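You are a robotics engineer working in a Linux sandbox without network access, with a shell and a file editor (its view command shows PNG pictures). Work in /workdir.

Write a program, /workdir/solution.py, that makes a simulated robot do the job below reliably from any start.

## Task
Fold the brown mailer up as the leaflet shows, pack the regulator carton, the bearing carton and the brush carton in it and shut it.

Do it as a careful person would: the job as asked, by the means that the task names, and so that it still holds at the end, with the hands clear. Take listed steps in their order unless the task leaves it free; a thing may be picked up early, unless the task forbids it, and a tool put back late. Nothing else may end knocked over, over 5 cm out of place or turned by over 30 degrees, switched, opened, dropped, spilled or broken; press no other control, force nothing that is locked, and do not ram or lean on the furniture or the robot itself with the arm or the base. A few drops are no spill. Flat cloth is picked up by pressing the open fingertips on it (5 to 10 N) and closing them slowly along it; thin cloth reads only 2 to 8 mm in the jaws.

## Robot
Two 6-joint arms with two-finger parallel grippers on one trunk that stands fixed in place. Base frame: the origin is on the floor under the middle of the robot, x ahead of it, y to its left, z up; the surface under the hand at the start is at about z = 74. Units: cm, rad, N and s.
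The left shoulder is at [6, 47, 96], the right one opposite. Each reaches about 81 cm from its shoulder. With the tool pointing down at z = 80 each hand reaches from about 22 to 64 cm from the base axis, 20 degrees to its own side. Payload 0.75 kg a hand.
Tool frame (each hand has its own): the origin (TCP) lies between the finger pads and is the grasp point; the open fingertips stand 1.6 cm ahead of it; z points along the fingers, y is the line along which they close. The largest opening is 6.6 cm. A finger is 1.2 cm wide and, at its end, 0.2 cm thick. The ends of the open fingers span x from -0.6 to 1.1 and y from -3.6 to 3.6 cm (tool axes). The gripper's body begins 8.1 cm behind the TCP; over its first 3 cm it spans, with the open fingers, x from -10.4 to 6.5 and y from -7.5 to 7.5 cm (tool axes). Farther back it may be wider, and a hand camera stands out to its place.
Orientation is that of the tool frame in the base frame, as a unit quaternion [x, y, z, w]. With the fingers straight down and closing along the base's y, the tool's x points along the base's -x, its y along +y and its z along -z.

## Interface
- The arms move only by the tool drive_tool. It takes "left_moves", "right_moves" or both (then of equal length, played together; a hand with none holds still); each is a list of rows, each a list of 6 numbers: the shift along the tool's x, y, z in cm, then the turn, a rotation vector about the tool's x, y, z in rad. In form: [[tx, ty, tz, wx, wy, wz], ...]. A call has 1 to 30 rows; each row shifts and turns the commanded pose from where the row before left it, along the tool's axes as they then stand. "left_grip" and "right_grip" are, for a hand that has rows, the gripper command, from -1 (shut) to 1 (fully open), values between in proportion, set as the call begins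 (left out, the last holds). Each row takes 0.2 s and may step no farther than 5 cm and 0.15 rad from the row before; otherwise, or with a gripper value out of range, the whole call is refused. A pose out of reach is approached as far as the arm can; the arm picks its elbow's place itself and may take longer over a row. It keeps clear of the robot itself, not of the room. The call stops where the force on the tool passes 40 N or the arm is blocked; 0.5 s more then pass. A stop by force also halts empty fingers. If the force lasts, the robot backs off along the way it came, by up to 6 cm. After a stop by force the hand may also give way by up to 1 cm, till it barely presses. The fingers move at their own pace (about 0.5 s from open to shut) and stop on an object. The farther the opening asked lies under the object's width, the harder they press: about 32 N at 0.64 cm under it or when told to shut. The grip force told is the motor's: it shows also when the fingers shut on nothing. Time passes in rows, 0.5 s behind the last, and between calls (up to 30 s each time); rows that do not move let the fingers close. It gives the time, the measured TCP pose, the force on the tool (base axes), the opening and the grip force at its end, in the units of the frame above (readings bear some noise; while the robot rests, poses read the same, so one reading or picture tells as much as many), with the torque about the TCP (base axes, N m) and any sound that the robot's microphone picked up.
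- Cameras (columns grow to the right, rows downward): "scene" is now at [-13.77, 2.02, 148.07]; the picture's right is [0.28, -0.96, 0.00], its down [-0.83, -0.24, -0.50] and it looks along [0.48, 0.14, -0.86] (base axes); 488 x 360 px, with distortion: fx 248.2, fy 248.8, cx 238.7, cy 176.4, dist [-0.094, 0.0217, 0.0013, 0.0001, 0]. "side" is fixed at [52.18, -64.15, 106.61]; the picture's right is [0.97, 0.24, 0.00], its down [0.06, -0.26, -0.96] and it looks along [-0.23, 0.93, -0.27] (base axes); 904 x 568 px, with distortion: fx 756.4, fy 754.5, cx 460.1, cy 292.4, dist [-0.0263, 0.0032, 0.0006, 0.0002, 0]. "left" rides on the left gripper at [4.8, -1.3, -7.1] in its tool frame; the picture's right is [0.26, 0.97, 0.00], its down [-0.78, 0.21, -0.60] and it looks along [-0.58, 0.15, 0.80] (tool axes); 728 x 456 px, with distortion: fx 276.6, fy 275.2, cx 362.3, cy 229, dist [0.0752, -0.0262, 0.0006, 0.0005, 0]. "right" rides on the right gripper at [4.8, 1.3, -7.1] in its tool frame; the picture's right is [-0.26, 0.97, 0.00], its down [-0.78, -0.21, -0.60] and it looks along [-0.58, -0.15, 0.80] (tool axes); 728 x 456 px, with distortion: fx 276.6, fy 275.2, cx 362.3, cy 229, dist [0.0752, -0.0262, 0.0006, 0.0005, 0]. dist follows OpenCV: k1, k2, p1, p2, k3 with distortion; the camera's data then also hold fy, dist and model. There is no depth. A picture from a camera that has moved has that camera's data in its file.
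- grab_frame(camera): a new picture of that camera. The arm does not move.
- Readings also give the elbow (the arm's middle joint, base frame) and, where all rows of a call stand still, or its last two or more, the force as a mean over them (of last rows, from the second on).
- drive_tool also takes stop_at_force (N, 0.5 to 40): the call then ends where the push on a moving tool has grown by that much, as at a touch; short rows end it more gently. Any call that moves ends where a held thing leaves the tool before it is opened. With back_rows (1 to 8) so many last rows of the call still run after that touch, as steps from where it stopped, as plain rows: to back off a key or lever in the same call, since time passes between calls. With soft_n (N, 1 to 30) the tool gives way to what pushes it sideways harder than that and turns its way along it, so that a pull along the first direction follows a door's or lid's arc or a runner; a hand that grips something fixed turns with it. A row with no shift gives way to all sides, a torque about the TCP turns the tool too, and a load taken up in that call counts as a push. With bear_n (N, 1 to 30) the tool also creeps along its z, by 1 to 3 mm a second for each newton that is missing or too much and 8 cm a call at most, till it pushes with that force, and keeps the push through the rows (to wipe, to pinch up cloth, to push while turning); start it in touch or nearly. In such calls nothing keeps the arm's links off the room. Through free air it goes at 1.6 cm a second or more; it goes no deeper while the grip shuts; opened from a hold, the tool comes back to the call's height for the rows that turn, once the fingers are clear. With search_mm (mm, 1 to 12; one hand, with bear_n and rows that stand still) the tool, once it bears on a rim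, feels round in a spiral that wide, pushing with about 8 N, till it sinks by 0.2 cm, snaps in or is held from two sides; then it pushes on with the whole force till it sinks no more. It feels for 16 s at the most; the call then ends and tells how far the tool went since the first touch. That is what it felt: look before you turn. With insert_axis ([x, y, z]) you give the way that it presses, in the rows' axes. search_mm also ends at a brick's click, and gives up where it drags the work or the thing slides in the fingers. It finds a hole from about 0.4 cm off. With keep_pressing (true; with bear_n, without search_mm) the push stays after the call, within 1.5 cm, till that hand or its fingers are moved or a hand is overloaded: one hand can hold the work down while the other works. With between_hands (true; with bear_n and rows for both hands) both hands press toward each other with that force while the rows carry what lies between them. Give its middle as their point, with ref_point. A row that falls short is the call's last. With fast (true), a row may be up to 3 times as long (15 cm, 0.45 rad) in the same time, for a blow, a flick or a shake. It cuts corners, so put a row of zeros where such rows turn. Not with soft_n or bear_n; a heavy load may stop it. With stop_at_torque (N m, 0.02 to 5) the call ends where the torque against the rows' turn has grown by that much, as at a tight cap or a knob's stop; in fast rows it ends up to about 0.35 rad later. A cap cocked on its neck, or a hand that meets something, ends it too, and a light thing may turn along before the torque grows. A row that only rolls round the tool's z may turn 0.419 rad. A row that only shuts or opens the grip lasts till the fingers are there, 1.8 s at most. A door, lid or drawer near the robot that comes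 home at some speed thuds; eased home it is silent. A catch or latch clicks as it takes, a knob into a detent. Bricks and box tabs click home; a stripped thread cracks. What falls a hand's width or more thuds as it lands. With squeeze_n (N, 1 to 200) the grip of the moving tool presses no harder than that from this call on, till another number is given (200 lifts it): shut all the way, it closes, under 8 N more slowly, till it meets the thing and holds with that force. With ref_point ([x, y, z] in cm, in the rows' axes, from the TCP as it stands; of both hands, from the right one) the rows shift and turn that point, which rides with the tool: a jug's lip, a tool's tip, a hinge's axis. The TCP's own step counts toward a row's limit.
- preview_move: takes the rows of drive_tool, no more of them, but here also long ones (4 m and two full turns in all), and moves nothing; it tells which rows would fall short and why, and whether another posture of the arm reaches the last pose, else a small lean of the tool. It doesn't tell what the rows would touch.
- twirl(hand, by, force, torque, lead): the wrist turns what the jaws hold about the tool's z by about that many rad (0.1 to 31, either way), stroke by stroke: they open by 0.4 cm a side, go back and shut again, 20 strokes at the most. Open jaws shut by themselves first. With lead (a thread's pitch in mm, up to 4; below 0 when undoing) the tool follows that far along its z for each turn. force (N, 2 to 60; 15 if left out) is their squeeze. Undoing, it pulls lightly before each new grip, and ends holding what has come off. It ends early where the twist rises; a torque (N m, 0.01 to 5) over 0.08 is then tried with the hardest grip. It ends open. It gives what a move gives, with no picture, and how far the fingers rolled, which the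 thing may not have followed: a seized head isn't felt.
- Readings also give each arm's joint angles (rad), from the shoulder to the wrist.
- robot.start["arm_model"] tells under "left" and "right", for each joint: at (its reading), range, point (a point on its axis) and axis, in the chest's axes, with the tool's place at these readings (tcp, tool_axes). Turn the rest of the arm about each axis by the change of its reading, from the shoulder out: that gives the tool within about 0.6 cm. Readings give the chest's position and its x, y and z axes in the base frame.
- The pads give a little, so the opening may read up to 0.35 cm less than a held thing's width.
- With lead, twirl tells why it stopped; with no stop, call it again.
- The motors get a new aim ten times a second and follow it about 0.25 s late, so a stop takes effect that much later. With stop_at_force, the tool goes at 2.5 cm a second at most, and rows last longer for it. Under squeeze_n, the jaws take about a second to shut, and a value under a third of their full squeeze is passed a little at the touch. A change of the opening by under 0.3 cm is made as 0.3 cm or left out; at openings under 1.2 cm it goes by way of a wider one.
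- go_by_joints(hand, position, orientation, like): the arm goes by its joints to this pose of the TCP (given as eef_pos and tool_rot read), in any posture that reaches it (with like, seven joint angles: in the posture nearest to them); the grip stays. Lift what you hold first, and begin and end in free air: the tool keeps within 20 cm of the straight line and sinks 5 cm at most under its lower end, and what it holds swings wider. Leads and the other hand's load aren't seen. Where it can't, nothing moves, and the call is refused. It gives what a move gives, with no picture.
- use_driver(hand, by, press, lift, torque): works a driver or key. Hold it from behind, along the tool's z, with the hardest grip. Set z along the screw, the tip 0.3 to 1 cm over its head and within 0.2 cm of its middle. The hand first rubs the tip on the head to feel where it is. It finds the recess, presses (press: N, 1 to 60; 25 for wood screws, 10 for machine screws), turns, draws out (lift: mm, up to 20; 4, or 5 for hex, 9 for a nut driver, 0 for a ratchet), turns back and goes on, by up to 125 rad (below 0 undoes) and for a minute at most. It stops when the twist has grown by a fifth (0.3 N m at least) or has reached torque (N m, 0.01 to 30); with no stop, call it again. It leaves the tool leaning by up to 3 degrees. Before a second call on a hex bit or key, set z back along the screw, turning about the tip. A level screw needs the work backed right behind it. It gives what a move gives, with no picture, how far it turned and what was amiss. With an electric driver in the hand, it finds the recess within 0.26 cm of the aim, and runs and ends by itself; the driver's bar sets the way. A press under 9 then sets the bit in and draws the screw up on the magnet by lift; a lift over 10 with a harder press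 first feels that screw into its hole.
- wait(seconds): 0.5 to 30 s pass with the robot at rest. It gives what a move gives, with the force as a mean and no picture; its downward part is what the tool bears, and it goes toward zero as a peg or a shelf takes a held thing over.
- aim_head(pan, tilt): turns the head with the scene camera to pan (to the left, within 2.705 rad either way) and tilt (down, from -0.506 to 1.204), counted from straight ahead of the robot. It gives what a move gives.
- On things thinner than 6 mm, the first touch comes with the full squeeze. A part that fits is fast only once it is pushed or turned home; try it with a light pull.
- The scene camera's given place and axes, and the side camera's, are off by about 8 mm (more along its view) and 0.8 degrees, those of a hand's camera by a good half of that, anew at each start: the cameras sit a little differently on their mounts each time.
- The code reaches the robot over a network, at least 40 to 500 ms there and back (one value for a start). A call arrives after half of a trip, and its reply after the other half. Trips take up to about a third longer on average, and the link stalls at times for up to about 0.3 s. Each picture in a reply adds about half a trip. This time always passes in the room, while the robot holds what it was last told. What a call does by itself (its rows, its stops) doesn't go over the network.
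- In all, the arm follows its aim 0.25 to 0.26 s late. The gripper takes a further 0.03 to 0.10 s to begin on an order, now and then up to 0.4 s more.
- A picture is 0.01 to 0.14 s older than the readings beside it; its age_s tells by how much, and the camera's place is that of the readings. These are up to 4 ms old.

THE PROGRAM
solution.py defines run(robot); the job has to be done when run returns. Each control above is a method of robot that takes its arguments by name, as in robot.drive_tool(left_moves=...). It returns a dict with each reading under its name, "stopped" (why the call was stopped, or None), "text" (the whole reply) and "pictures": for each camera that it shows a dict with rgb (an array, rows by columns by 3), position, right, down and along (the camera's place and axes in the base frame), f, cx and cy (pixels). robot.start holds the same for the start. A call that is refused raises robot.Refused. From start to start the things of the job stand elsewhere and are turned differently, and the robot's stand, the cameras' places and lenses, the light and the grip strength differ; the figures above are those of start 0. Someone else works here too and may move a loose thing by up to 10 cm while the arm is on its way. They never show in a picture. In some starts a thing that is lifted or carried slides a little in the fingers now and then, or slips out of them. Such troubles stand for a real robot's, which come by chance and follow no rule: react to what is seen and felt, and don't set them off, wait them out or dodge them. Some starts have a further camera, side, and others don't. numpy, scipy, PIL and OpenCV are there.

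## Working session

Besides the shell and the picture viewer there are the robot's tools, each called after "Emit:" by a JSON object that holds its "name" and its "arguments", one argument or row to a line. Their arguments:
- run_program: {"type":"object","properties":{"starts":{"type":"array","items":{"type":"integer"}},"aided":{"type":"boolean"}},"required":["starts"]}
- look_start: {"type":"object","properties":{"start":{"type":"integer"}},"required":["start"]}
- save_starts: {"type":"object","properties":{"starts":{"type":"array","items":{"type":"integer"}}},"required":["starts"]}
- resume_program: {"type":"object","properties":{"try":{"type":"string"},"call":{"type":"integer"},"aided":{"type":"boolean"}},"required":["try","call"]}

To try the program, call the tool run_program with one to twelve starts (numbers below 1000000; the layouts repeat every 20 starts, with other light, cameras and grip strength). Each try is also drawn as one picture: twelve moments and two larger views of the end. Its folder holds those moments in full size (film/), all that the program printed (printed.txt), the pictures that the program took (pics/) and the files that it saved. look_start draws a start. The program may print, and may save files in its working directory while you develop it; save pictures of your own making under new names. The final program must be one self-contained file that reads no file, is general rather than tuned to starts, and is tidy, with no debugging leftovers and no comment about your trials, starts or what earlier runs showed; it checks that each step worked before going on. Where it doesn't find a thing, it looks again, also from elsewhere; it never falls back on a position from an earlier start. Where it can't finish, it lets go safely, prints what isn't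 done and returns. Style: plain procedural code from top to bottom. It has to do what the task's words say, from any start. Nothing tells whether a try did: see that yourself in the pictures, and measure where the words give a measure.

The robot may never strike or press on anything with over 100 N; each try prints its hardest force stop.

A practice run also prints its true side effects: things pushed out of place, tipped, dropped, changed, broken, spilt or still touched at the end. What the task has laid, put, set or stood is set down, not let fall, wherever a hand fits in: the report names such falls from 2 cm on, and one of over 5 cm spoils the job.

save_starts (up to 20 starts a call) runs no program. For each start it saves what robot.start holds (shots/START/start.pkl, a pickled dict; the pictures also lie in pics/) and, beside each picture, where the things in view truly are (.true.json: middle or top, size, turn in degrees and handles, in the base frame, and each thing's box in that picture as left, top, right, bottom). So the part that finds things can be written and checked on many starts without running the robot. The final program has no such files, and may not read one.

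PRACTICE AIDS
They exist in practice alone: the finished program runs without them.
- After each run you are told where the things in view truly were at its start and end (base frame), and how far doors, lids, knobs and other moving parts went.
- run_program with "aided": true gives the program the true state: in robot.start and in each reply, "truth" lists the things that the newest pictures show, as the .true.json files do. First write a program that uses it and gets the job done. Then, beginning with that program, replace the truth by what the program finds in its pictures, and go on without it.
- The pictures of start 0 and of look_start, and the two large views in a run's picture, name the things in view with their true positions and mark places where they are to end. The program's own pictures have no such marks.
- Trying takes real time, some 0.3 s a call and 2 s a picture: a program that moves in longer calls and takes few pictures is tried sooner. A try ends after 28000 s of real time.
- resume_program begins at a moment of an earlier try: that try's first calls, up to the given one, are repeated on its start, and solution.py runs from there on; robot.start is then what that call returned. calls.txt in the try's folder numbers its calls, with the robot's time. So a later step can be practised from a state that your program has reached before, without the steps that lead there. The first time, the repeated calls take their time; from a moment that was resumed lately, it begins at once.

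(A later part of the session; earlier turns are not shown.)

Emit:
{"name": "run_program", "arguments": {
  "starts": [101,103,104,105,106,108,109,117,100,102]
}}

```text
start 101: the program ran to its end; ended at 1206 s after 608 calls; force stops 0; side effects: none; picture: runs/075_start101/film.png
truly, at the start (base frame, cm): brown mailer middle [26.4, 20.6, 74.1], turned -35.0 degrees; regulator carton middle [51.1, 1.4, 75.0], turned -86.0 degrees; brown mailer inside top [26.6, 21.0, 74.3], turned -35.0 degrees; bearing carton middle [33.4, -9.2, 74.8], turned -171.0 degrees; brush carton middle [57.8, 17.3, 74.8], turned -51.0 degrees; brown mailer back wall middle [31.7, 28.1, 74.1], turned to -0.0 degrees (shut 90.0, open 0.0); brown mailer lid middle [36.8, 35.4, 74.1], turned to -0.0 degrees (shut 90.0, open 0.0); brown mailer right lid wing middle [45.2, 29.5, 74.1], turned to 0.0 degrees (shut 90.0, open 0.0); brown mailer right back ear middle [40.6, 21.6, 74.1], turned to 0.0 degrees (shut 90.0, open 0.0); brown mailer left lid wing middle [28.4, 41.3, 74.1], turned to 0.0 degrees (shut 90.0, open 0.0); brown mailer left back ear middle [22.6, 34.3, 74.1], turned to 0.0 degrees (shut 90.0, open 0.0); brown mailer tuck flap middle [41.7, 42.4, 74.1], turned to -0.0 degrees (shut 90.0, open 0.0); brown mailer right outer wall middle [36.5, 13.6, 74.1], turned to -0.0 degrees (shut 90.0, open 0.0); brown mailer left outer wall middle [16.3, 27.7, 74.1], turned to -0.0 degrees (shut 90.0, open 0.0); brown mailer right front ear middle [30.3, 7.0, 74.1], turned to -0.0 degrees (shut 90.0, open 0.0); brown mailer right wall top middle [39.6, 11.4, 74.1], turned to 0.0 degrees (shut 90.0, open 0.0)
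truly, at the end (base frame, cm): brown mailer middle [34.6, 2.5, 74.1], turned -90.0 degrees; regulator carton middle [34.2, 7.6, 75.3], turned -2.0 degrees; brown mailer inside top [35.0, 2.5, 74.3], turned -90.0 degrees; bearing carton middle [32.7, 5.6, 77.1], turned 9.0 degrees; brush carton middle [33.5, -0.6, 75.1], turned 178.0 degrees; brown mailer left wall top middle [34.5, 11.0, 81.1], turned to 80.4 degrees (shut 90.0, open 0.0); brown mailer right wall top middle [34.6, -6.0, 81.1], turned to 79.3 degrees (shut 90.0, open 0.0); brown mailer left lid wing middle [34.4, 10.1, 79.8], turned to 91.4 degrees (shut 90.0, open 0.0); brown mailer right lid wing middle [34.5, -5.3, 79.8], turned to 89.1 degrees (shut 90.0, open 0.0); brown mailer left outer wall middle [34.5, 11.3, 77.6], turned to 89.7 degrees (shut 90.0, open 0.0); brown mailer left front ear middle [31.3, 11.0, 77.5], turned to 89.5 degrees (shut 90.0, open 0.0); brown mailer left inner wall middle [34.5, 10.6, 77.8], turned to 98.9 degrees (shut 90.0, open 0.0); brown mailer right outer wall middle [34.6, -6.4, 77.6], turned to 89.7 degrees (shut 90.0, open 0.0); brown mailer right front ear middle [31.5, -6.1, 77.5], turned to 89.5 degrees (shut 90.0, open 0.0); brown mailer right inner wall middle [34.6, -5.7, 77.8], turned to 100.0 degrees (shut 90.0, open 0.0); brown mailer left back ear middle [37.7, 11.0, 77.5], turned to 89.5 degrees (shut 90.0, open 0.0)
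truly, parts that move: brown mailer back wall turns from 90 (shut) to 0 (open) degrees: -0 at the start, -0.1 to 157 on the way, 89.5 at the end; brown mailer lid turns from 90 (shut) to 0 (open) degrees: -0 at the start, -1.4 to 79.1 on the way, 78.3 at the end; brown mailer right lid wing turns from 90 (shut) to 0 (open) degrees: 0 at the start, 0 to 172 on the way, 89.1 at the end; brown mailer right back ear turns from 90 (shut) to 0 (open) degrees: 0 at the start, -54.9 to 155.8 on the way, 89.5 at the end; brown mailer left lid wing turns from 90 (shut) to 0 (open) degrees: 0 at the start, -14.9 to 172 on the way, 91.4 at the end; brown mailer left back ear turns from 90 (shut) to 0 (open) degrees: 0 at the start, -54.9 to 169.9 on the way, 89.5 at the end; brown mailer tuck flap turns from 90 (shut) to 0 (open) degrees: -0 at the start, -15 to 118.9 on the way, 98.5 at the end; brown mailer right outer wall turns from 90 (shut) to 0 (open) degrees: -0 at the start, -0.7 to 90.3 on the way, 89.7 at the end
Stopped, because the lid does not stay shut. Not done: shut the lid.

start 103: the program ran to its end; ended at 980 s after 481 calls; force stops 0; side effects: none; picture: runs/075_start103/film.png
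truly, at the start (base frame, cm): brown mailer middle [32.4, 7.3, 74.1], turned -48.0 degrees; regulator carton middle [37.9, -12.2, 75.0], turned 140.0 degrees; brown mailer inside top [32.7, 7.6, 74.3], turned -48.0 degrees; bearing carton middle [55.8, -2.7, 74.8], turned -137.0 degrees; brush carton middle [64.7, 9.8, 74.8], turned -62.0 degrees; brown mailer left lid wing middle [39.0, 27.0, 74.1], turned to 0.0 degrees (shut 90.0, open 0.0); brown mailer lid middle [45.8, 19.4, 74.1], turned to -0.0 degrees (shut 90.0, open 0.0); brown mailer back wall middle [39.2, 13.4, 74.1], turned to -0.0 degrees (shut 90.0, open 0.0); brown mailer left back ear middle [31.7, 21.5, 74.1], turned to 0.0 degrees (shut 90.0, open 0.0); brown mailer right front ear middle [33.0, -6.8, 74.1], turned to -0.0 degrees (shut 90.0, open 0.0); brown mailer tuck flap middle [52.2, 25.1, 74.1], turned to -0.0 degrees (shut 90.0, open 0.0); brown mailer right outer wall middle [40.6, -1.8, 74.1], turned to -0.0 degrees (shut 90.0, open 0.0); brown mailer right wall top middle [43.1, -4.7, 74.1], turned to 0.0 degrees (shut 90.0, open 0.0); brown mailer left outer wall middle [24.2, 16.5, 74.1], turned to -0.0 degrees (shut 90.0, open 0.0); brown mailer right inner wall middle [45.6, -7.4, 74.1], turned to 0.0 degrees (shut 90.0, open 0.0); brown mailer right lid wing middle [52.6, 11.7, 74.1], turned to 0.0 degrees (shut 90.0, open 0.0)
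truly, at the end (base frame, cm): brown mailer middle [33.3, 1.6, 74.1], turned -90.0 degrees; regulator carton middle [33.2, 4.3, 75.3], turned 1.0 degrees; brown mailer inside top [33.7, 1.6, 74.3], turned -90.0 degrees; bearing carton middle [32.5, 5.3, 77.1], turned -7.0 degrees; brush carton middle [31.7, -1.7, 75.1], turned -3.0 degrees; brown mailer left wall top middle [33.3, 10.1, 81.1], turned to 80.1 degrees (shut 90.0, open 0.0); brown mailer right wall top middle [33.3, -6.9, 81.1], turned to 79.7 degrees (shut 90.0, open 0.0); brown mailer left outer wall middle [33.3, 10.4, 77.6], turned to 89.7 degrees (shut 90.0, open 0.0); brown mailer left front ear middle [30.1, 10.1, 77.5], turned to 89.5 degrees (shut 90.0, open 0.0); brown mailer left inner wall middle [33.3, 9.7, 77.8], turned to 99.2 degrees (shut 90.0, open 0.0); brown mailer left lid wing middle [33.5, 9.2, 78.3], turned to 91.1 degrees (shut 90.0, open 0.0); brown mailer right outer wall middle [33.3, -7.3, 77.6], turned to 89.7 degrees (shut 90.0, open 0.0); brown mailer right front ear middle [30.1, -6.9, 77.5], turned to 89.5 degrees (shut 90.0, open 0.0); brown mailer right inner wall middle [33.3, -6.5, 77.8], turned to 99.6 degrees (shut 90.0, open 0.0); brown mailer right lid wing middle [33.4, -6.0, 78.3], turned to 91.4 degrees (shut 90.0, open 0.0); brown mailer left back ear middle [36.4, 10.1, 77.4], turned to 89.5 degrees (shut 90.0, open 0.0)
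truly, parts that move: brown mailer left lid wing turns from 90 (shut) to 0 (open) degrees: 0 at the start, -18.4 to 169.8 on the way, 91.1 at the end; brown mailer lid turns from 90 (shut) to 0 (open) degrees: -0 at the start, -0.3 to 91.5 on the way, 91.5 at the end; brown mailer back wall turns from 90 (shut) to 0 (open) degrees: -0 at the start, -0.1 to 161 on the way, 90.5 at the end; brown mailer left back ear turns from 90 (shut) to 0 (open) degrees: 0 at the start, -67.8 to 171.2 on the way, 89.5 at the end; brown mailer right front ear turns from 90 (shut) to 0 (open) degrees: -0 at the start, -20.7 to 153.4 on the way, 89.5 at the end; brown mailer tuck flap turns from 90 (shut) to 0 (open) degrees: -0 at the start, -13 to 119 on the way, 88.1 at the end; brown mailer right outer wall turns from 90 (shut) to 0 (open) degrees: -0 at the start, -2.1 to 90.3 on the way, 89.7 at the end; brown mailer right wall top turns from 90 (shut) to 0 (open) degrees: 0 at the start, -3 to 88.9 on the way, 79.7 at the end
The mailer is folded, packed and shut.

start 104: the program ran to its end; ended at 1031 s after 483 calls; force stops 0; side effects: none; picture: runs/075_start104/film.png
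truly, at the start (base frame, cm): brown mailer middle [34.0, 11.1, 74.1], turned -37.0 degrees; regulator carton middle [57.8, -4.1, 75.0], turned 32.0 degrees; brown mailer inside top [34.3, 11.4, 74.3], turned -37.0 degrees; bearing carton middle [66.3, 16.4, 74.8], turned 69.0 degrees; brush carton middle [62.5, 7.0, 74.8], turned 99.0 degrees; brown mailer front wall middle [28.6, 3.8, 74.1], turned to -0.0 degrees (shut 90.0, open 0.0); brown mailer right front ear middle [37.5, -2.7, 74.1], turned to -0.0 degrees (shut 90.0, open 0.0); brown mailer left back ear middle [30.5, 24.8, 74.1], turned to 0.0 degrees (shut 90.0, open 0.0); brown mailer back wall middle [39.5, 18.4, 74.1], turned to -0.0 degrees (shut 90.0, open 0.0); brown mailer left lid wing middle [36.5, 31.6, 74.1], turned to 0.0 degrees (shut 90.0, open 0.0); brown mailer lid middle [44.8, 25.5, 74.1], turned to -0.0 degrees (shut 90.0, open 0.0); brown mailer left outer wall middle [24.2, 18.4, 74.1], turned to -0.0 degrees (shut 90.0, open 0.0); brown mailer left wall top middle [21.1, 20.7, 74.1], turned to 0.0 degrees (shut 90.0, open 0.0); brown mailer right outer wall middle [43.9, 3.7, 74.1], turned to -0.0 degrees (shut 90.0, open 0.0); brown mailer left front ear middle [19.8, 10.4, 74.1], turned to -0.0 degrees (shut 90.0, open 0.0); brown mailer right wall top middle [46.9, 1.5, 74.1], turned to 0.0 degrees (shut 90.0, open 0.0)
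truly, at the end (base frame, cm): brown mailer middle [37.9, 2.4, 74.1], turned -86.0 degrees; regulator carton middle [37.5, 5.3, 75.3], turned 5.0 degrees; brown mailer inside top [38.3, 2.4, 74.3], turned -86.0 degrees; bearing carton middle [36.9, 6.6, 77.1], turned -86.0 degrees; brush carton middle [37.1, -1.0, 75.1], turned -175.0 degrees; brown mailer left wall top middle [37.3, 10.9, 81.1], turned to 80.8 degrees (shut 90.0, open 0.0); brown mailer right wall top middle [38.4, -6.1, 81.1], turned to 80.3 degrees (shut 90.0, open 0.0); brown mailer left outer wall middle [37.3, 11.2, 77.6], turned to 89.7 degrees (shut 90.0, open 0.0); brown mailer right front ear middle [35.2, -6.3, 77.5], turned to 89.5 degrees (shut 90.0, open 0.0); brown mailer left front ear middle [34.2, 10.7, 77.5], turned to 89.5 degrees (shut 90.0, open 0.0); brown mailer right outer wall middle [38.4, -6.4, 77.6], turned to 89.7 degrees (shut 90.0, open 0.0); brown mailer left inner wall middle [37.4, 10.5, 77.8], turned to 98.6 degrees (shut 90.0, open 0.0); brown mailer left lid wing middle [37.6, 10.0, 78.3], turned to 91.3 degrees (shut 90.0, open 0.0); brown mailer right inner wall middle [38.4, -5.7, 77.8], turned to 99.1 degrees (shut 90.0, open 0.0); brown mailer right lid wing middle [38.5, -5.2, 78.3], turned to 91.5 degrees (shut 90.0, open 0.0); brown mailer left back ear middle [40.4, 11.1, 77.4], turned to 89.5 degrees (shut 90.0, open 0.0)
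truly, parts that move: brown mailer front wall turns from 90 (shut) to 0 (open) degrees: -0 at the start, -0 to 146 on the way, 89.4 at the end; brown mailer right front ear turns from 90 (shut) to 0 (open) degrees: -0 at the start, -18.4 to 154.3 on the way, 89.5 at the end; brown mailer left back ear turns from 90 (shut) to 0 (open) degrees: 0 at the start, -61.7 to 169.9 on the way, 89.5 at the end; brown mailer back wall turns from 90 (shut) to 0 (open) degrees: -0 at the start, -0.1 to 159 on the way, 90.8 at the end; brown mailer left lid wing turns from 90 (shut) to 0 (open) degrees: 0 at the start, -16.5 to 171.5 on the way, 91.3 at the end; brown mailer lid turns from 90 (shut) to 0 (open) degrees: -0 at the start, -1.7 to 91.5 on the way, 91.5 at the end; brown mailer left outer wall turns from 90 (shut) to 0 (open) degrees: -0 at the start, -0.2 to 90.4 on the way, 89.7 at the end; brown mailer left wall top turns from 90 (shut) to 0 (open) degrees: 0 at the start, -3.1 to 96.2 on the way, 80.8 at the end
The mailer is folded, packed and shut.

start 105: the program ran to its end; ended at 199 s after 72 calls; force stops 0; side effects: none; picture: runs/075_start105/film.png
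truly, at the start (base frame, cm): brown mailer middle [26.2, 22.2, 74.1], turned -41.0 degrees; regulator carton middle [42.6, -5.6, 75.0], turned 65.0 degrees; brown mailer inside top [26.4, 22.5, 74.3], turned -41.0 degrees; bearing carton middle [51.6, 10.5, 74.8], turned 58.0 degrees; brush carton middle [59.7, 5.3, 74.8], turned 2.0 degrees; brown mailer back wall middle [32.1, 29.2, 74.1], turned to -0.0 degrees (shut 90.0, open 0.0); brown mailer right front ear middle [28.7, 8.3, 74.1], turned to -0.0 degrees (shut 90.0, open 0.0); brown mailer right back ear middle [40.4, 21.9, 74.1], turned to 0.0 degrees (shut 90.0, open 0.0); brown mailer right outer wall middle [35.5, 14.2, 74.1], turned to -0.0 degrees (shut 90.0, open 0.0); brown mailer lid middle [37.9, 35.9, 74.1], turned to -0.0 degrees (shut 90.0, open 0.0); brown mailer right lid wing middle [45.7, 29.2, 74.1], turned to 0.0 degrees (shut 90.0, open 0.0); brown mailer right wall top middle [38.4, 11.8, 74.1], turned to 0.0 degrees (shut 90.0, open 0.0); brown mailer right inner wall middle [41.2, 9.3, 74.1], turned to 0.0 degrees (shut 90.0, open 0.0); brown mailer left back ear middle [23.6, 36.2, 74.1], turned to 0.0 degrees (shut 90.0, open 0.0); brown mailer front wall middle [20.3, 15.4, 74.1], turned to 0.0 degrees (shut 90.0, open 0.0); brown mailer left outer wall middle [16.8, 30.2, 74.1], turned to -0.0 degrees (shut 90.0, open 0.0)
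truly, at the end (base frame, cm): brown mailer middle [26.2, 22.2, 74.1], turned -41.0 degrees; regulator carton middle [49.0, -20.0, 75.0], turned -111.0 degrees; brown mailer inside top [26.4, 22.5, 74.3], turned -41.0 degrees; bearing carton middle [51.6, 10.5, 74.8], turned 58.0 degrees; brush carton middle [59.7, 5.3, 74.8], turned 2.0 degrees; brown mailer right inner wall middle [41.2, 9.3, 74.1], turned to 0.0 degrees (shut 90.0, open 0.0); brown mailer right wall top middle [38.4, 11.8, 74.1], turned to 0.0 degrees (shut 90.0, open 0.0); brown mailer right back ear middle [40.4, 21.9, 74.1], turned to 0.0 degrees (shut 90.0, open 0.0); brown mailer right outer wall middle [35.5, 14.2, 74.1], turned to -0.0 degrees (shut 90.0, open 0.0); brown mailer right lid wing middle [45.7, 29.2, 74.1], turned to 0.0 degrees (shut 90.0, open 0.0); lead frame middle [63.2, -6.9, 74.4], turned -53.0 degrees; small heat sink middle [69.5, -0.9, 74.7], turned -35.0 degrees; brown mailer right front ear middle [28.7, 8.3, 74.1], turned to -0.0 degrees (shut 90.0, open 0.0); large heat sink middle [54.8, -13.5, 75.4], turned -39.0 degrees; brown mailer back wall middle [32.1, 29.2, 74.1], turned to -0.0 degrees (shut 90.0, open 0.0); brown mailer lid middle [37.9, 35.9, 74.1], turned to -0.0 degrees (shut 90.0, open 0.0)
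truly, parts that move: brown mailer back wall turns from 90 (shut) to 0 (open) degrees: -0 at the start, -0 to -0 on the way, -0 at the end; brown mailer right front ear turns from 90 (shut) to 0 (open) degrees: -0 at the start, -0 to -0 on the way, -0 at the end; brown mailer right back ear turns from 90 (shut) to 0 (open) degrees: 0 at the start, 0 to 0 on the way, 0 at the end; brown mailer right outer wall turns from 90 (shut) to 0 (open) degrees: -0 at the start, -0 to -0 on the way, -0 at the end; brown mailer lid turns from 90 (shut) to 0 (open) degrees: -0 at the start, -0 to -0 on the way, -0 at the end; brown mailer right lid wing turns from 90 (shut) to 0 (open) degrees: 0 at the start, 0 to 0 on the way, 0 at the end; brown mailer right wall top turns from 90 (shut) to 0 (open) degrees: 0 at the start, 0 to 0 on the way, 0 at the end; brown mailer right inner wall turns from 90 (shut) to 0 (open) degrees: 0 at the start, 0 to 0 on the way, 0 at the end
Stopped, because there is no steady view of the bearing carton. Not done: move the cartons out of its way; take the blank by its tuck flap; bring it to the folding place; pry up its side and front panels; fold the back wall up; fold the front wall up; fold the left ears in; fold the right ears in; roll and lock the right wall; roll and lock the left wall; bring the tray to the packing place; pack the regulator carton; pack the bearing carton; pack the brush carton; fold the tuck flap; fold the wings; shut the lid.

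start 106: the program ran to its end; ended at 1108 s after 517 calls; force stops 0; side effects: none; picture: runs/075_start106/film.png
truly, at the start (base frame, cm): brown mailer middle [28.7, 21.4, 74.1], turned -6.0 degrees; regulator carton middle [42.4, -8.0, 75.0], turned -32.0 degrees; brown mailer inside top [28.7, 21.8, 74.3], turned -6.0 degrees; bearing carton middle [47.5, -0.1, 74.8], turned 67.0 degrees; brush carton middle [53.7, 6.3, 74.8], turned -97.0 degrees; brown mailer back wall middle [29.6, 30.5, 74.1], turned to -0.0 degrees (shut 90.0, open 0.0); brown mailer right back ear middle [40.6, 29.2, 74.1], turned to 0.0 degrees (shut 90.0, open 0.0); brown mailer right front ear middle [38.7, 11.4, 74.1], turned to -0.0 degrees (shut 90.0, open 0.0); brown mailer lid middle [30.5, 39.4, 74.1], turned to -0.0 degrees (shut 90.0, open 0.0); brown mailer right lid wing middle [40.8, 38.3, 74.1], turned to 0.0 degrees (shut 90.0, open 0.0); brown mailer right outer wall middle [40.9, 20.2, 74.1], turned to -0.0 degrees (shut 90.0, open 0.0); brown mailer front wall middle [27.8, 12.4, 74.1], turned to 0.0 degrees (shut 90.0, open 0.0); brown mailer right wall top middle [44.7, 19.8, 74.1], turned to 0.0 degrees (shut 90.0, open 0.0); brown mailer left back ear middle [18.7, 31.5, 74.1], turned to 0.0 degrees (shut 90.0, open 0.0); brown mailer left lid wing middle [20.3, 40.4, 74.1], turned to 0.0 degrees (shut 90.0, open 0.0); brown mailer tuck flap middle [31.4, 47.9, 74.1], turned to -0.0 degrees (shut 90.0, open 0.0)
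truly, at the end (base frame, cm): brown mailer middle [35.7, 1.9, 74.1], turned -89.0 degrees; regulator carton middle [35.8, 4.7, 75.3], turned 2.0 degrees; brown mailer inside top [36.1, 1.9, 74.3], turned -89.0 degrees; bearing carton middle [34.8, 5.5, 77.1], turned -179.0 degrees; brush carton middle [34.5, -1.3, 75.1], turned 3.0 degrees; brown mailer left wall top middle [35.5, 10.4, 81.1], turned to 80.4 degrees (shut 90.0, open 0.0); brown mailer right wall top middle [35.8, -6.6, 81.1], turned to 79.5 degrees (shut 90.0, open 0.0); brown mailer left outer wall middle [35.5, 10.7, 77.6], turned to 89.7 degrees (shut 90.0, open 0.0); brown mailer left front ear middle [32.4, 10.3, 77.5], turned to 89.5 degrees (shut 90.0, open 0.0); brown mailer right outer wall middle [35.8, -7.0, 77.6], turned to 89.7 degrees (shut 90.0, open 0.0); brown mailer left inner wall middle [35.5, 10.0, 77.8], turned to 99.0 degrees (shut 90.0, open 0.0); brown mailer left lid wing middle [35.7, 9.6, 78.3], turned to 90.1 degrees (shut 90.0, open 0.0); brown mailer right front ear middle [32.6, -6.7, 77.5], turned to 89.5 degrees (shut 90.0, open 0.0); brown mailer right inner wall middle [35.8, -6.3, 77.8], turned to 99.8 degrees (shut 90.0, open 0.0); brown mailer right lid wing middle [36.0, -5.8, 78.3], turned to 91.6 degrees (shut 90.0, open 0.0); brown mailer left back ear middle [38.6, 10.4, 77.4], turned to 89.5 degrees (shut 90.0, open 0.0)
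truly, parts that move: brown mailer back wall turns from 90 (shut) to 0 (open) degrees: -0 at the start, -0 to 158.7 on the way, 91.1 at the end; brown mailer right back ear turns from 90 (shut) to 0 (open) degrees: 0 at the start, -60.5 to 158 on the way, 89.5 at the end; brown mailer right front ear turns from 90 (shut) to 0 (open) degrees: -0 at the start, -24.4 to 156.6 on the way, 89.5 at the end; brown mailer lid turns from 90 (shut) to 0 (open) degrees: -0 at the start, -1.3 to 91.5 on the way, 91.5 at the end; brown mailer right lid wing turns from 90 (shut) to 0 (open) degrees: 0 at the start, -0.2 to 170.7 on the way, 91.6 at the end; brown mailer right outer wall turns from 90 (shut) to 0 (open) degrees: -0 at the start, -1 to 90.3 on the way, 89.7 at the end; brown mailer front wall turns from 90 (shut) to 0 (open) degrees: 0 at the start, 0 to 148.4 on the way, 89.3 at the end; brown mailer right wall top turns from 90 (shut) to 0 (open) degrees: 0 at the start, -3 to 92.2 on the way, 79.5 at the end
The mailer is folded, packed and shut.

start 108: the program ran to its end; ended at 1158 s after 509 calls; force stops 0; side effects: none; picture: runs/075_start108/film.png
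truly, at the start (base frame, cm): brown mailer middle [30.1, 12.0, 74.1], turned -27.0 degrees; regulator carton middle [43.0, -17.7, 75.0], turned 162.0 degrees; brown mailer inside top [30.3, 12.4, 74.3], turned -27.0 degrees; bearing carton middle [53.6, 15.2, 74.8], turned -130.0 degrees; brush carton middle [62.2, 5.5, 74.8], turned -119.0 degrees; brown mailer back wall middle [34.2, 20.2, 74.1], turned to -0.0 degrees (shut 90.0, open 0.0); brown mailer right front ear middle [35.8, -1.0, 74.1], turned to -0.0 degrees (shut 90.0, open 0.0); brown mailer lid middle [38.3, 28.1, 74.1], turned to -0.0 degrees (shut 90.0, open 0.0); brown mailer right back ear middle [44.0, 15.0, 74.1], turned to 0.0 degrees (shut 90.0, open 0.0); brown mailer right lid wing middle [47.4, 23.4, 74.1], turned to 0.0 degrees (shut 90.0, open 0.0); brown mailer left back ear middle [24.3, 25.0, 74.1], turned to 0.0 degrees (shut 90.0, open 0.0); brown mailer left lid wing middle [29.1, 32.7, 74.1], turned to 0.0 degrees (shut 90.0, open 0.0); brown mailer front wall middle [26.0, 4.0, 74.1], turned to 0.0 degrees (shut 90.0, open 0.0); brown mailer right outer wall middle [41.0, 6.4, 74.1], turned to -0.0 degrees (shut 90.0, open 0.0); brown mailer tuck flap middle [42.2, 35.7, 74.1], turned to -0.0 degrees (shut 90.0, open 0.0); brown mailer right wall top middle [44.4, 4.7, 74.1], turned to 0.0 degrees (shut 90.0, open 0.0)
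truly, at the end (base frame, cm): brown mailer middle [34.7, 1.0, 74.1], turned -89.0 degrees; regulator carton middle [35.3, 3.6, 75.3], turned 2.0 degrees; brown mailer inside top [35.1, 1.0, 74.3], turned -89.0 degrees; bearing carton middle [33.9, 4.7, 77.1], turned 0.0 degrees; brush carton middle [33.9, -2.6, 75.1], turned -179.0 degrees; brown mailer right wall top middle [34.9, -7.5, 81.1], turned to 80.3 degrees (shut 90.0, open 0.0); brown mailer left wall top middle [34.6, 9.5, 81.1], turned to 80.0 degrees (shut 90.0, open 0.0); brown mailer right front ear middle [31.7, -7.6, 77.5], turned to 89.5 degrees (shut 90.0, open 0.0); brown mailer right outer wall middle [34.9, -7.9, 77.6], turned to 89.7 degrees (shut 90.0, open 0.0); brown mailer left outer wall middle [34.6, 9.8, 77.6], turned to 89.7 degrees (shut 90.0, open 0.0); brown mailer right inner wall middle [34.9, -7.2, 77.8], turned to 99.0 degrees (shut 90.0, open 0.0); brown mailer left front ear middle [31.4, 9.4, 77.5], turned to 89.5 degrees (shut 90.0, open 0.0); brown mailer right lid wing middle [35.0, -6.7, 78.3], turned to 90.3 degrees (shut 90.0, open 0.0); brown mailer left inner wall middle [34.6, 9.1, 77.8], turned to 99.3 degrees (shut 90.0, open 0.0); brown mailer left lid wing middle [34.8, 8.6, 78.3], turned to 91.8 degrees (shut 90.0, open 0.0); brown mailer right back ear middle [38.0, -7.5, 77.4], turned to 89.5 degrees (shut 90.0, open 0.0)
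truly, parts that move: brown mailer back wall turns from 90 (shut) to 0 (open) degrees: -0 at the start, -0.1 to 161.6 on the way, 90.3 at the end; brown mailer right front ear turns from 90 (shut) to 0 (open) degrees: -0 at the start, -21 to 154.8 on the way, 89.5 at the end; brown mailer lid turns from 90 (shut) to 0 (open) degrees: -0 at the start, -0.9 to 91.5 on the way, 91.5 at the end; brown mailer right back ear turns from 90 (shut) to 0 (open) degrees: 0 at the start, -71.1 to 157.2 on the way, 89.5 at the end; brown mailer right lid wing turns from 90 (shut) to 0 (open) degrees: 0 at the start, 0 to 171.6 on the way, 90.3 at the end; brown mailer left back ear turns from 90 (shut) to 0 (open) degrees: 0 at the start, -71.1 to 170.3 on the way, 89.5 at the end; brown mailer left lid wing turns from 90 (shut) to 0 (open) degrees: 0 at the start, -19.8 to 170.4 on the way, 91.8 at the end; brown mailer front wall turns from 90 (shut) to 0 (open) degrees: 0 at the start, 0 to 147 on the way, 89.4 at the end
The mailer is folded, packed and shut.

start 109: the program ran to its end; ended at 1188 s after 490 calls; force stops 0; side effects: none; picture: runs/075_start109/film.png
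truly, at the start (base frame, cm): brown mailer middle [28.5, -2.8, 74.1], turned -62.0 degrees; regulator carton middle [33.6, -33.3, 75.0], turned -137.0 degrees; brown mailer inside top [28.8, -2.6, 74.3], turned -62.0 degrees; bearing carton middle [44.4, -33.5, 74.8], turned -116.0 degrees; brush carton middle [52.9, -19.5, 74.8], turned -96.0 degrees; brown mailer back wall middle [36.5, 1.5, 74.1], turned to -0.0 degrees (shut 90.0, open 0.0); brown mailer front wall middle [20.4, -6.9, 74.1], turned to 0.0 degrees (shut 90.0, open 0.0); brown mailer left outer wall middle [22.8, 8.2, 74.1], turned to -0.0 degrees (shut 90.0, open 0.0); brown mailer right outer wall middle [34.1, -13.7, 74.1], turned to -0.0 degrees (shut 90.0, open 0.0); brown mailer left back ear middle [31.3, 11.2, 74.1], turned to 0.0 degrees (shut 90.0, open 0.0); brown mailer right back ear middle [41.5, -8.4, 74.1], turned to 0.0 degrees (shut 90.0, open 0.0); brown mailer left front ear middle [15.4, 2.9, 74.1], turned to -0.0 degrees (shut 90.0, open 0.0); brown mailer right front ear middle [25.6, -16.7, 74.1], turned to -0.0 degrees (shut 90.0, open 0.0); brown mailer left wall top middle [21.0, 11.5, 74.1], turned to 0.0 degrees (shut 90.0, open 0.0); brown mailer right wall top middle [35.9, -17.0, 74.1], turned to 0.0 degrees (shut 90.0, open 0.0); brown mailer lid middle [44.5, 5.6, 74.1], turned to -0.0 degrees (shut 90.0, open 0.0)
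truly, at the end (base frame, cm): brown mailer middle [34.5, 1.3, 74.1], turned -89.0 degrees; regulator carton middle [34.4, 4.0, 75.3], turned 4.0 degrees; brown mailer inside top [34.9, 1.3, 74.3], turned -89.0 degrees; bearing carton middle [33.0, 4.2, 77.1], turned 1.0 degrees; brush carton middle [34.2, -2.8, 75.1], turned 0.0 degrees; brown mailer left wall top middle [34.3, 9.9, 81.1], turned to 80.0 degrees (shut 90.0, open 0.0); brown mailer right wall top middle [34.6, -7.2, 81.1], turned to 80.1 degrees (shut 90.0, open 0.0); brown mailer left outer wall middle [34.3, 10.2, 77.6], turned to 89.7 degrees (shut 90.0, open 0.0); brown mailer left front ear middle [31.2, 9.8, 77.5], turned to 89.5 degrees (shut 90.0, open 0.0); brown mailer right front ear middle [31.4, -7.2, 77.5], turned to 89.5 degrees (shut 90.0, open 0.0); brown mailer left inner wall middle [34.4, 9.5, 77.8], turned to 99.3 degrees (shut 90.0, open 0.0); brown mailer right outer wall middle [34.6, -7.5, 77.6], turned to 89.7 degrees (shut 90.0, open 0.0); brown mailer left lid wing middle [34.5, 9.0, 78.3], turned to 90.6 degrees (shut 90.0, open 0.0); brown mailer right inner wall middle [34.6, -6.8, 77.8], turned to 99.2 degrees (shut 90.0, open 0.0); brown mailer right lid wing middle [34.7, -6.3, 78.3], turned to 92.1 degrees (shut 90.0, open 0.0); brown mailer left back ear middle [37.4, 9.9, 77.4], turned to 89.5 degrees (shut 90.0, open 0.0)
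truly, parts that move: brown mailer back wall turns from 90 (shut) to 0 (open) degrees: -0 at the start, -0.1 to 158.6 on the way, 90.3 at the end; brown mailer front wall turns from 90 (shut) to 0 (open) degrees: 0 at the start, 0 to 147.1 on the way, 89.3 at the end; brown mailer left outer wall turns from 90 (shut) to 0 (open) degrees: -0 at the start, -0.9 to 90.3 on the way, 89.7 at the end; brown mailer right outer wall turns from 90 (shut) to 0 (open) degrees: -0 at the start, -2.1 to 90.3 on the way, 89.7 at the end; brown mailer left back ear turns from 90 (shut) to 0 (open) degrees: 0 at the start, -60.5 to 169.8 on the way, 89.5 at the end; brown mailer right back ear turns from 90 (shut) to 0 (open) degrees: 0 at the start, -60.5 to 157 on the way, 89.5 at the end; brown mailer left front ear turns from 90 (shut) to 0 (open) degrees: -0 at the start, -21.6 to 167.7 on the way, 89.5 at the end; brown mailer right front ear turns from 90 (shut) to 0 (open) degrees: -0 at the start, -21.6 to 152.7 on the way, 89.5 at the end
The mailer is folded, packed and shut.

start 117: the program ran to its end; ended at 1080 s after 510 calls; force stops 0; side effects: none; picture: runs/075_start117/film.png
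truly, at the start (base frame, cm): brown mailer middle [27.7, 19.4, 74.1], turned -67.0 degrees; regulator carton middle [49.1, -7.1, 75.0], turned 27.0 degrees; brown mailer inside top [28.1, 19.5, 74.3], turned -67.0 degrees; bearing carton middle [65.1, 17.7, 74.8], turned -55.0 degrees; brush carton middle [50.8, 7.5, 74.8], turned -35.0 degrees; brown mailer left lid wing middle [40.4, 35.8, 74.1], turned to 0.0 degrees (shut 90.0, open 0.0); brown mailer lid middle [44.4, 26.3, 74.1], turned to -0.0 degrees (shut 90.0, open 0.0); brown mailer back wall middle [36.1, 22.9, 74.1], turned to -0.0 degrees (shut 90.0, open 0.0); brown mailer left back ear middle [31.7, 33.0, 74.1], turned to 0.0 degrees (shut 90.0, open 0.0); brown mailer tuck flap middle [52.3, 29.7, 74.1], turned to -0.0 degrees (shut 90.0, open 0.0); brown mailer left outer wall middle [23.0, 30.7, 74.1], turned to -0.0 degrees (shut 90.0, open 0.0); brown mailer right lid wing middle [48.3, 16.9, 74.1], turned to 0.0 degrees (shut 90.0, open 0.0); brown mailer right back ear middle [40.3, 12.7, 74.1], turned to 0.0 degrees (shut 90.0, open 0.0); brown mailer left wall top middle [21.5, 34.2, 74.1], turned to 0.0 degrees (shut 90.0, open 0.0); brown mailer right inner wall middle [35.4, 1.1, 74.1], turned to 0.0 degrees (shut 90.0, open 0.0); brown mailer right wall top middle [34.0, 4.5, 74.1], turned to 0.0 degrees (shut 90.0, open 0.0)
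truly, at the end (base frame, cm): brown mailer middle [36.1, 1.2, 74.1], turned -87.0 degrees; regulator carton middle [36.2, 4.1, 75.3], turned 2.0 degrees; brown mailer inside top [36.5, 1.2, 74.3], turned -87.0 degrees; bearing carton middle [35.1, 5.5, 77.1], turned -179.0 degrees; brush carton middle [35.7, -2.1, 75.1], turned 4.0 degrees; brown mailer left wall top middle [35.7, 9.7, 81.1], turned to 79.8 degrees (shut 90.0, open 0.0); brown mailer right wall top middle [36.6, -7.3, 81.1], turned to 79.6 degrees (shut 90.0, open 0.0); brown mailer left outer wall middle [35.7, 10.1, 77.6], turned to 89.7 degrees (shut 90.0, open 0.0); brown mailer right outer wall middle [36.6, -7.6, 77.6], turned to 89.7 degrees (shut 90.0, open 0.0); brown mailer right front ear middle [33.4, -7.5, 77.5], turned to 89.5 degrees (shut 90.0, open 0.0); brown mailer left front ear middle [32.5, 9.5, 77.5], turned to 89.5 degrees (shut 90.0, open 0.0); brown mailer left lid wing middle [35.9, 8.9, 78.3], turned to 89.2 degrees (shut 90.0, open 0.0); brown mailer left inner wall middle [35.7, 9.3, 77.8], turned to 99.5 degrees (shut 90.0, open 0.0); brown mailer right inner wall middle [36.6, -6.9, 77.8], turned to 99.7 degrees (shut 90.0, open 0.0); brown mailer right lid wing middle [36.7, -6.5, 78.3], turned to 89.7 degrees (shut 90.0, open 0.0); brown mailer left back ear middle [38.8, 9.9, 77.4], turned to 89.5 degrees (shut 90.0, open 0.0)
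truly, parts that move: brown mailer left lid wing turns from 90 (shut) to 0 (open) degrees: 0 at the start, -17.4 to 170.1 on the way, 89.2 at the end; brown mailer lid turns from 90 (shut) to 0 (open) degrees: -0 at the start, -1.8 to 91.5 on the way, 91.5 at the end; brown mailer back wall turns from 90 (shut) to 0 (open) degrees: -0 at the start, -0.1 to 161.4 on the way, 90.7 at the end; brown mailer left back ear turns from 90 (shut) to 0 (open) degrees: 0 at the start, -70.7 to 170.3 on the way, 89.5 at the end; brown mailer tuck flap turns from 90 (shut) to 0 (open) degrees: -0 at the start, -14.3 to 119.2 on the way, 88.1 at the end; brown mailer left outer wall turns from 90 (shut) to 0 (open) degrees: -0 at the start, -0.9 to 90.3 on the way, 89.7 at the end; brown mailer right lid wing turns from 90 (shut) to 0 (open) degrees: 0 at the start, -14.5 to 172 on the way, 89.7 at the end; brown mailer right back ear turns from 90 (shut) to 0 (open) degrees: 0 at the start, -70.7 to 158.6 on the way, 89.5 at the end
The mailer is folded, packed and shut.

start 100: the program ran to its end; ended at 1291 s after 520 calls; force stops 0; side effects: none; picture: runs/075_start100/film.png
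truly, at the start (base frame, cm): brown mailer middle [28.9, 13.6, 74.1], turned -48.0 degrees; regulator carton middle [49.3, -6.3, 75.0], turned 87.0 degrees; brown mailer inside top [29.2, 13.8, 74.3], turned -48.0 degrees; bearing carton middle [58.9, 16.7, 74.8], turned 136.0 degrees; brush carton middle [57.7, 5.0, 74.8], turned -144.0 degrees; brown mailer left lid wing middle [35.5, 33.3, 74.1], turned to 0.0 degrees (shut 90.0, open 0.0); brown mailer lid middle [42.4, 25.6, 74.1], turned to -0.0 degrees (shut 90.0, open 0.0); brown mailer tuck flap middle [48.7, 31.4, 74.1], turned to -0.0 degrees (shut 90.0, open 0.0); brown mailer left back ear middle [28.2, 27.8, 74.1], turned to 0.0 degrees (shut 90.0, open 0.0); mailer leaflet middle [61.8, 38.0, 87.3], turned -51.0 degrees; brown mailer back wall middle [35.7, 19.7, 74.1], turned to -0.0 degrees (shut 90.0, open 0.0); brown mailer right front ear middle [29.6, -0.6, 74.1], turned to -0.0 degrees (shut 90.0, open 0.0); brown mailer right lid wing middle [49.2, 18.0, 74.1], turned to 0.0 degrees (shut 90.0, open 0.0); brown mailer left outer wall middle [20.7, 22.7, 74.1], turned to -0.0 degrees (shut 90.0, open 0.0); brown mailer right wall top middle [39.7, 1.6, 74.1], turned to 0.0 degrees (shut 90.0, open 0.0); brown mailer right outer wall middle [37.2, 4.4, 74.1], turned to -0.0 degrees (shut 90.0, open 0.0)
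truly, at the end (base frame, cm): brown mailer middle [38.5, 3.1, 79.7], turned -88.0 degrees; regulator carton middle [53.2, -7.8, 75.0], turned 89.0 degrees; brown mailer inside top [38.7, 3.1, 79.3], turned -88.0 degrees; bearing carton middle [60.5, 13.8, 74.8], turned 157.0 degrees; brush carton middle [57.7, 5.0, 74.8], turned -144.0 degrees; brown mailer left front ear middle [41.0, 11.7, 83.4], turned to 89.5 degrees (shut 90.0, open 0.0); brown mailer left outer wall middle [41.7, 12.0, 80.3], turned to 89.7 degrees (shut 90.0, open 0.0); brown mailer left inner wall middle [41.8, 11.3, 80.3], turned to 99.3 degrees (shut 90.0, open 0.0); brown mailer left wall top middle [45.1, 11.8, 81.0], turned to 80.0 degrees (shut 90.0, open 0.0); brown mailer left back ear middle [42.1, 11.7, 77.2], turned to 89.5 degrees (shut 90.0, open 0.0); brown mailer right front ear middle [41.4, -5.4, 83.4], turned to 89.5 degrees (shut 90.0, open 0.0); brown mailer front wall middle [40.8, 3.1, 85.9], turned to 90.0 degrees (shut 90.0, open 0.0); brown mailer right outer wall middle [42.2, -5.7, 80.3], turned to 89.7 degrees (shut 90.0, open 0.0); mailer leaflet middle [61.8, 38.0, 87.3], turned -51.0 degrees; brown mailer right inner wall middle [42.3, -5.0, 80.3], turned to 99.3 degrees (shut 90.0, open 0.0); brown mailer right wall top middle [45.6, -5.2, 81.0], turned to 80.0 degrees (shut 90.0, open 0.0)
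truly, parts that move: brown mailer left lid wing turns from 90 (shut) to 0 (open) degrees: 0 at the start, -1 to 1.1 on the way, 0.1 at the end; brown mailer lid turns from 90 (shut) to 0 (open) degrees: -0 at the start, -0.2 to 10.7 on the way, 0.9 at the end; brown mailer tuck flap turns from 90 (shut) to 0 (open) degrees: -0 at the start, -13.3 to 84 on the way, 10.4 at the end; brown mailer left back ear turns from 90 (shut) to 0 (open) degrees: 0 at the start, -62.8 to 170 on the way, 89.5 at the end; brown mailer back wall turns from 90 (shut) to 0 (open) degrees: -0 at the start, -0.1 to 159.4 on the way, 89.6 at the end; brown mailer right front ear turns from 90 (shut) to 0 (open) degrees: -0 at the start, -17.7 to 152.3 on the way, 89.5 at the end; brown mailer right lid wing turns from 90 (shut) to 0 (open) degrees: 0 at the start, 0 to 1.1 on the way, 0.5 at the end; brown mailer left outer wall turns from 90 (shut) to 0 (open) degrees: -0 at the start, -0.8 to 90.4 on the way, 89.7 at the end
Stopped, because there is no steady view of the regulator carton. Not done: pack the regulator carton; pack the bearing carton; pack the brush carton; fold the tuck flap; fold the wings; shut the lid.

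start 102: the program ran to its end; ended at 1077 s after 521 calls; force stops 0; side effects: none; picture: runs/075_start102/film.png
truly, at the start (base frame, cm): brown mailer middle [38.8, 20.9, 74.1], turned -12.0 degrees; regulator carton middle [47.6, -6.7, 75.0], turned 156.0 degrees; brown mailer inside top [38.9, 21.3, 74.3], turned -12.0 degrees; bearing carton middle [64.0, 9.5, 74.8], turned 22.0 degrees; brush carton middle [56.7, 1.9, 74.8], turned -107.0 degrees; brown mailer back wall middle [40.6, 29.8, 74.1], turned to -0.0 degrees (shut 90.0, open 0.0); brown mailer lid middle [42.4, 38.6, 74.1], turned to -0.0 degrees (shut 90.0, open 0.0); brown mailer left lid wing middle [32.4, 40.6, 74.1], turned to 0.0 degrees (shut 90.0, open 0.0); brown mailer left back ear middle [29.8, 31.9, 74.1], turned to 0.0 degrees (shut 90.0, open 0.0); brown mailer tuck flap middle [44.1, 47.0, 74.1], turned to -0.0 degrees (shut 90.0, open 0.0); brown mailer right lid wing middle [52.5, 36.5, 74.1], turned to 0.0 degrees (shut 90.0, open 0.0); brown mailer right back ear middle [51.4, 27.5, 74.1], turned to 0.0 degrees (shut 90.0, open 0.0); brown mailer left outer wall middle [26.7, 23.4, 74.1], turned to -0.0 degrees (shut 90.0, open 0.0); brown mailer left wall top middle [23.0, 24.1, 74.1], turned to 0.0 degrees (shut 90.0, open 0.0); brown mailer right outer wall middle [50.8, 18.4, 74.1], turned to -0.0 degrees (shut 90.0, open 0.0); brown mailer left inner wall middle [19.4, 24.9, 74.1], turned to 0.0 degrees (shut 90.0, open 0.0)
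truly, at the end (base frame, cm): brown mailer middle [36.8, 0.5, 74.1], turned -89.0 degrees; regulator carton middle [37.1, 2.9, 75.3], turned 3.0 degrees; brown mailer inside top [37.2, 0.5, 74.3], turned -89.0 degrees; bearing carton middle [36.9, 4.4, 77.1], turned -85.0 degrees; brush carton middle [36.1, -3.7, 75.1], turned -178.0 degrees; brown mailer right wall top middle [37.0, -8.0, 81.1], turned to 80.0 degrees (shut 90.0, open 0.0); brown mailer left wall top middle [36.6, 9.0, 81.1], turned to 80.5 degrees (shut 90.0, open 0.0); brown mailer right front ear middle [33.9, -8.1, 77.5], turned to 89.5 degrees (shut 90.0, open 0.0); brown mailer right outer wall middle [37.0, -8.3, 77.6], turned to 89.7 degrees (shut 90.0, open 0.0); brown mailer left outer wall middle [36.6, 9.4, 77.6], turned to 89.7 degrees (shut 90.0, open 0.0); brown mailer left front ear middle [33.4, 9.0, 77.5], turned to 89.5 degrees (shut 90.0, open 0.0); brown mailer right inner wall middle [37.0, -7.6, 77.8], turned to 99.3 degrees (shut 90.0, open 0.0); brown mailer right lid wing middle [37.2, -7.2, 78.3], turned to 89.2 degrees (shut 90.0, open 0.0); brown mailer left lid wing middle [36.8, 8.3, 78.3], turned to 89.2 degrees (shut 90.0, open 0.0); brown mailer left inner wall middle [36.6, 8.7, 77.8], turned to 98.8 degrees (shut 90.0, open 0.0); brown mailer left back ear middle [39.7, 9.1, 77.4], turned to 89.5 degrees (shut 90.0, open 0.0)
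truly, parts that move: brown mailer back wall turns from 90 (shut) to 0 (open) degrees: -0 at the start, -0 to 156.6 on the way, 90.2 at the end; brown mailer lid turns from 90 (shut) to 0 (open) degrees: -0 at the start, -1.5 to 91.5 on the way, 91.5 at the end; brown mailer left lid wing turns from 90 (shut) to 0 (open) degrees: 0 at the start, -16.5 to 172 on the way, 89.2 at the end; brown mailer left back ear turns from 90 (shut) to 0 (open) degrees: 0 at the start, -53.6 to 166.5 on the way, 89.5 at the end; brown mailer tuck flap turns from 90 (shut) to 0 (open) degrees: -0 at the start, -15 to 119.5 on the way, 88.1 at the end; brown mailer right lid wing turns from 90 (shut) to 0 (open) degrees: 0 at the start, -1 to 171.8 on the way, 89.2 at the end; brown mailer right back ear turns from 90 (shut) to 0 (open) degrees: 0 at the start, -53.6 to 156.3 on the way, 89.5 at the end; brown mailer left outer wall turns from 90 (shut) to 0 (open) degrees: -0 at the start, -0.3 to 90.4 on the way, 89.7 at the end
The mailer is folded, packed and shut.
```

```bash
cd /workdir
ls runs/075_start100 runs/075_start100/film; ls runs/075_start100/pics | wc -l; ls runs/075_start100/pics | grep png | tail -40 | tr '\n' ' '; tail -5 runs/075_start100/calls.txt | cut -c1-300
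```

```text
runs/075_start100:
calls.txt
film
film.png
pics
printed.txt
solution.py

runs/075_start100/film:
00_0s.png
01_54s.png
02_108s.png
03_173s.png
04_269s.png
05_398s.png
06_620s.png
07_770s.png
08_922s.png
09_1035s.png
10_1223s.png
11_1291s.png
192
472_left.png 475_right.png 478_left.png 481_scene.png 483_right.png 485_scene.png 487_right.png 490_left.png 493_right.png 496_left.png 498_scene.png 500_right.png 502_scene.png 504_right.png 507_left.png 510_right.png 513_left.png 515_scene.png 517_right.png 519_scene.png 521_right.png 524_left.png 527_right.png 530_left.png 532_scene.png 534_right.png 536_right.png 539_scene.png 541_right.png 544_left.png 547_right.png 550_left.png 552_scene.png 554_right.png 556_scene.png 558_right.png 561_left.png 564_right.png 567_left.png 569_scene.png 516 1285.1 s grab_frame
517 1286.8 s drive_tool
518 1287.9 s drive_tool
519 1289.3 s drive_tool
520 1290.5 s drive_tool
```

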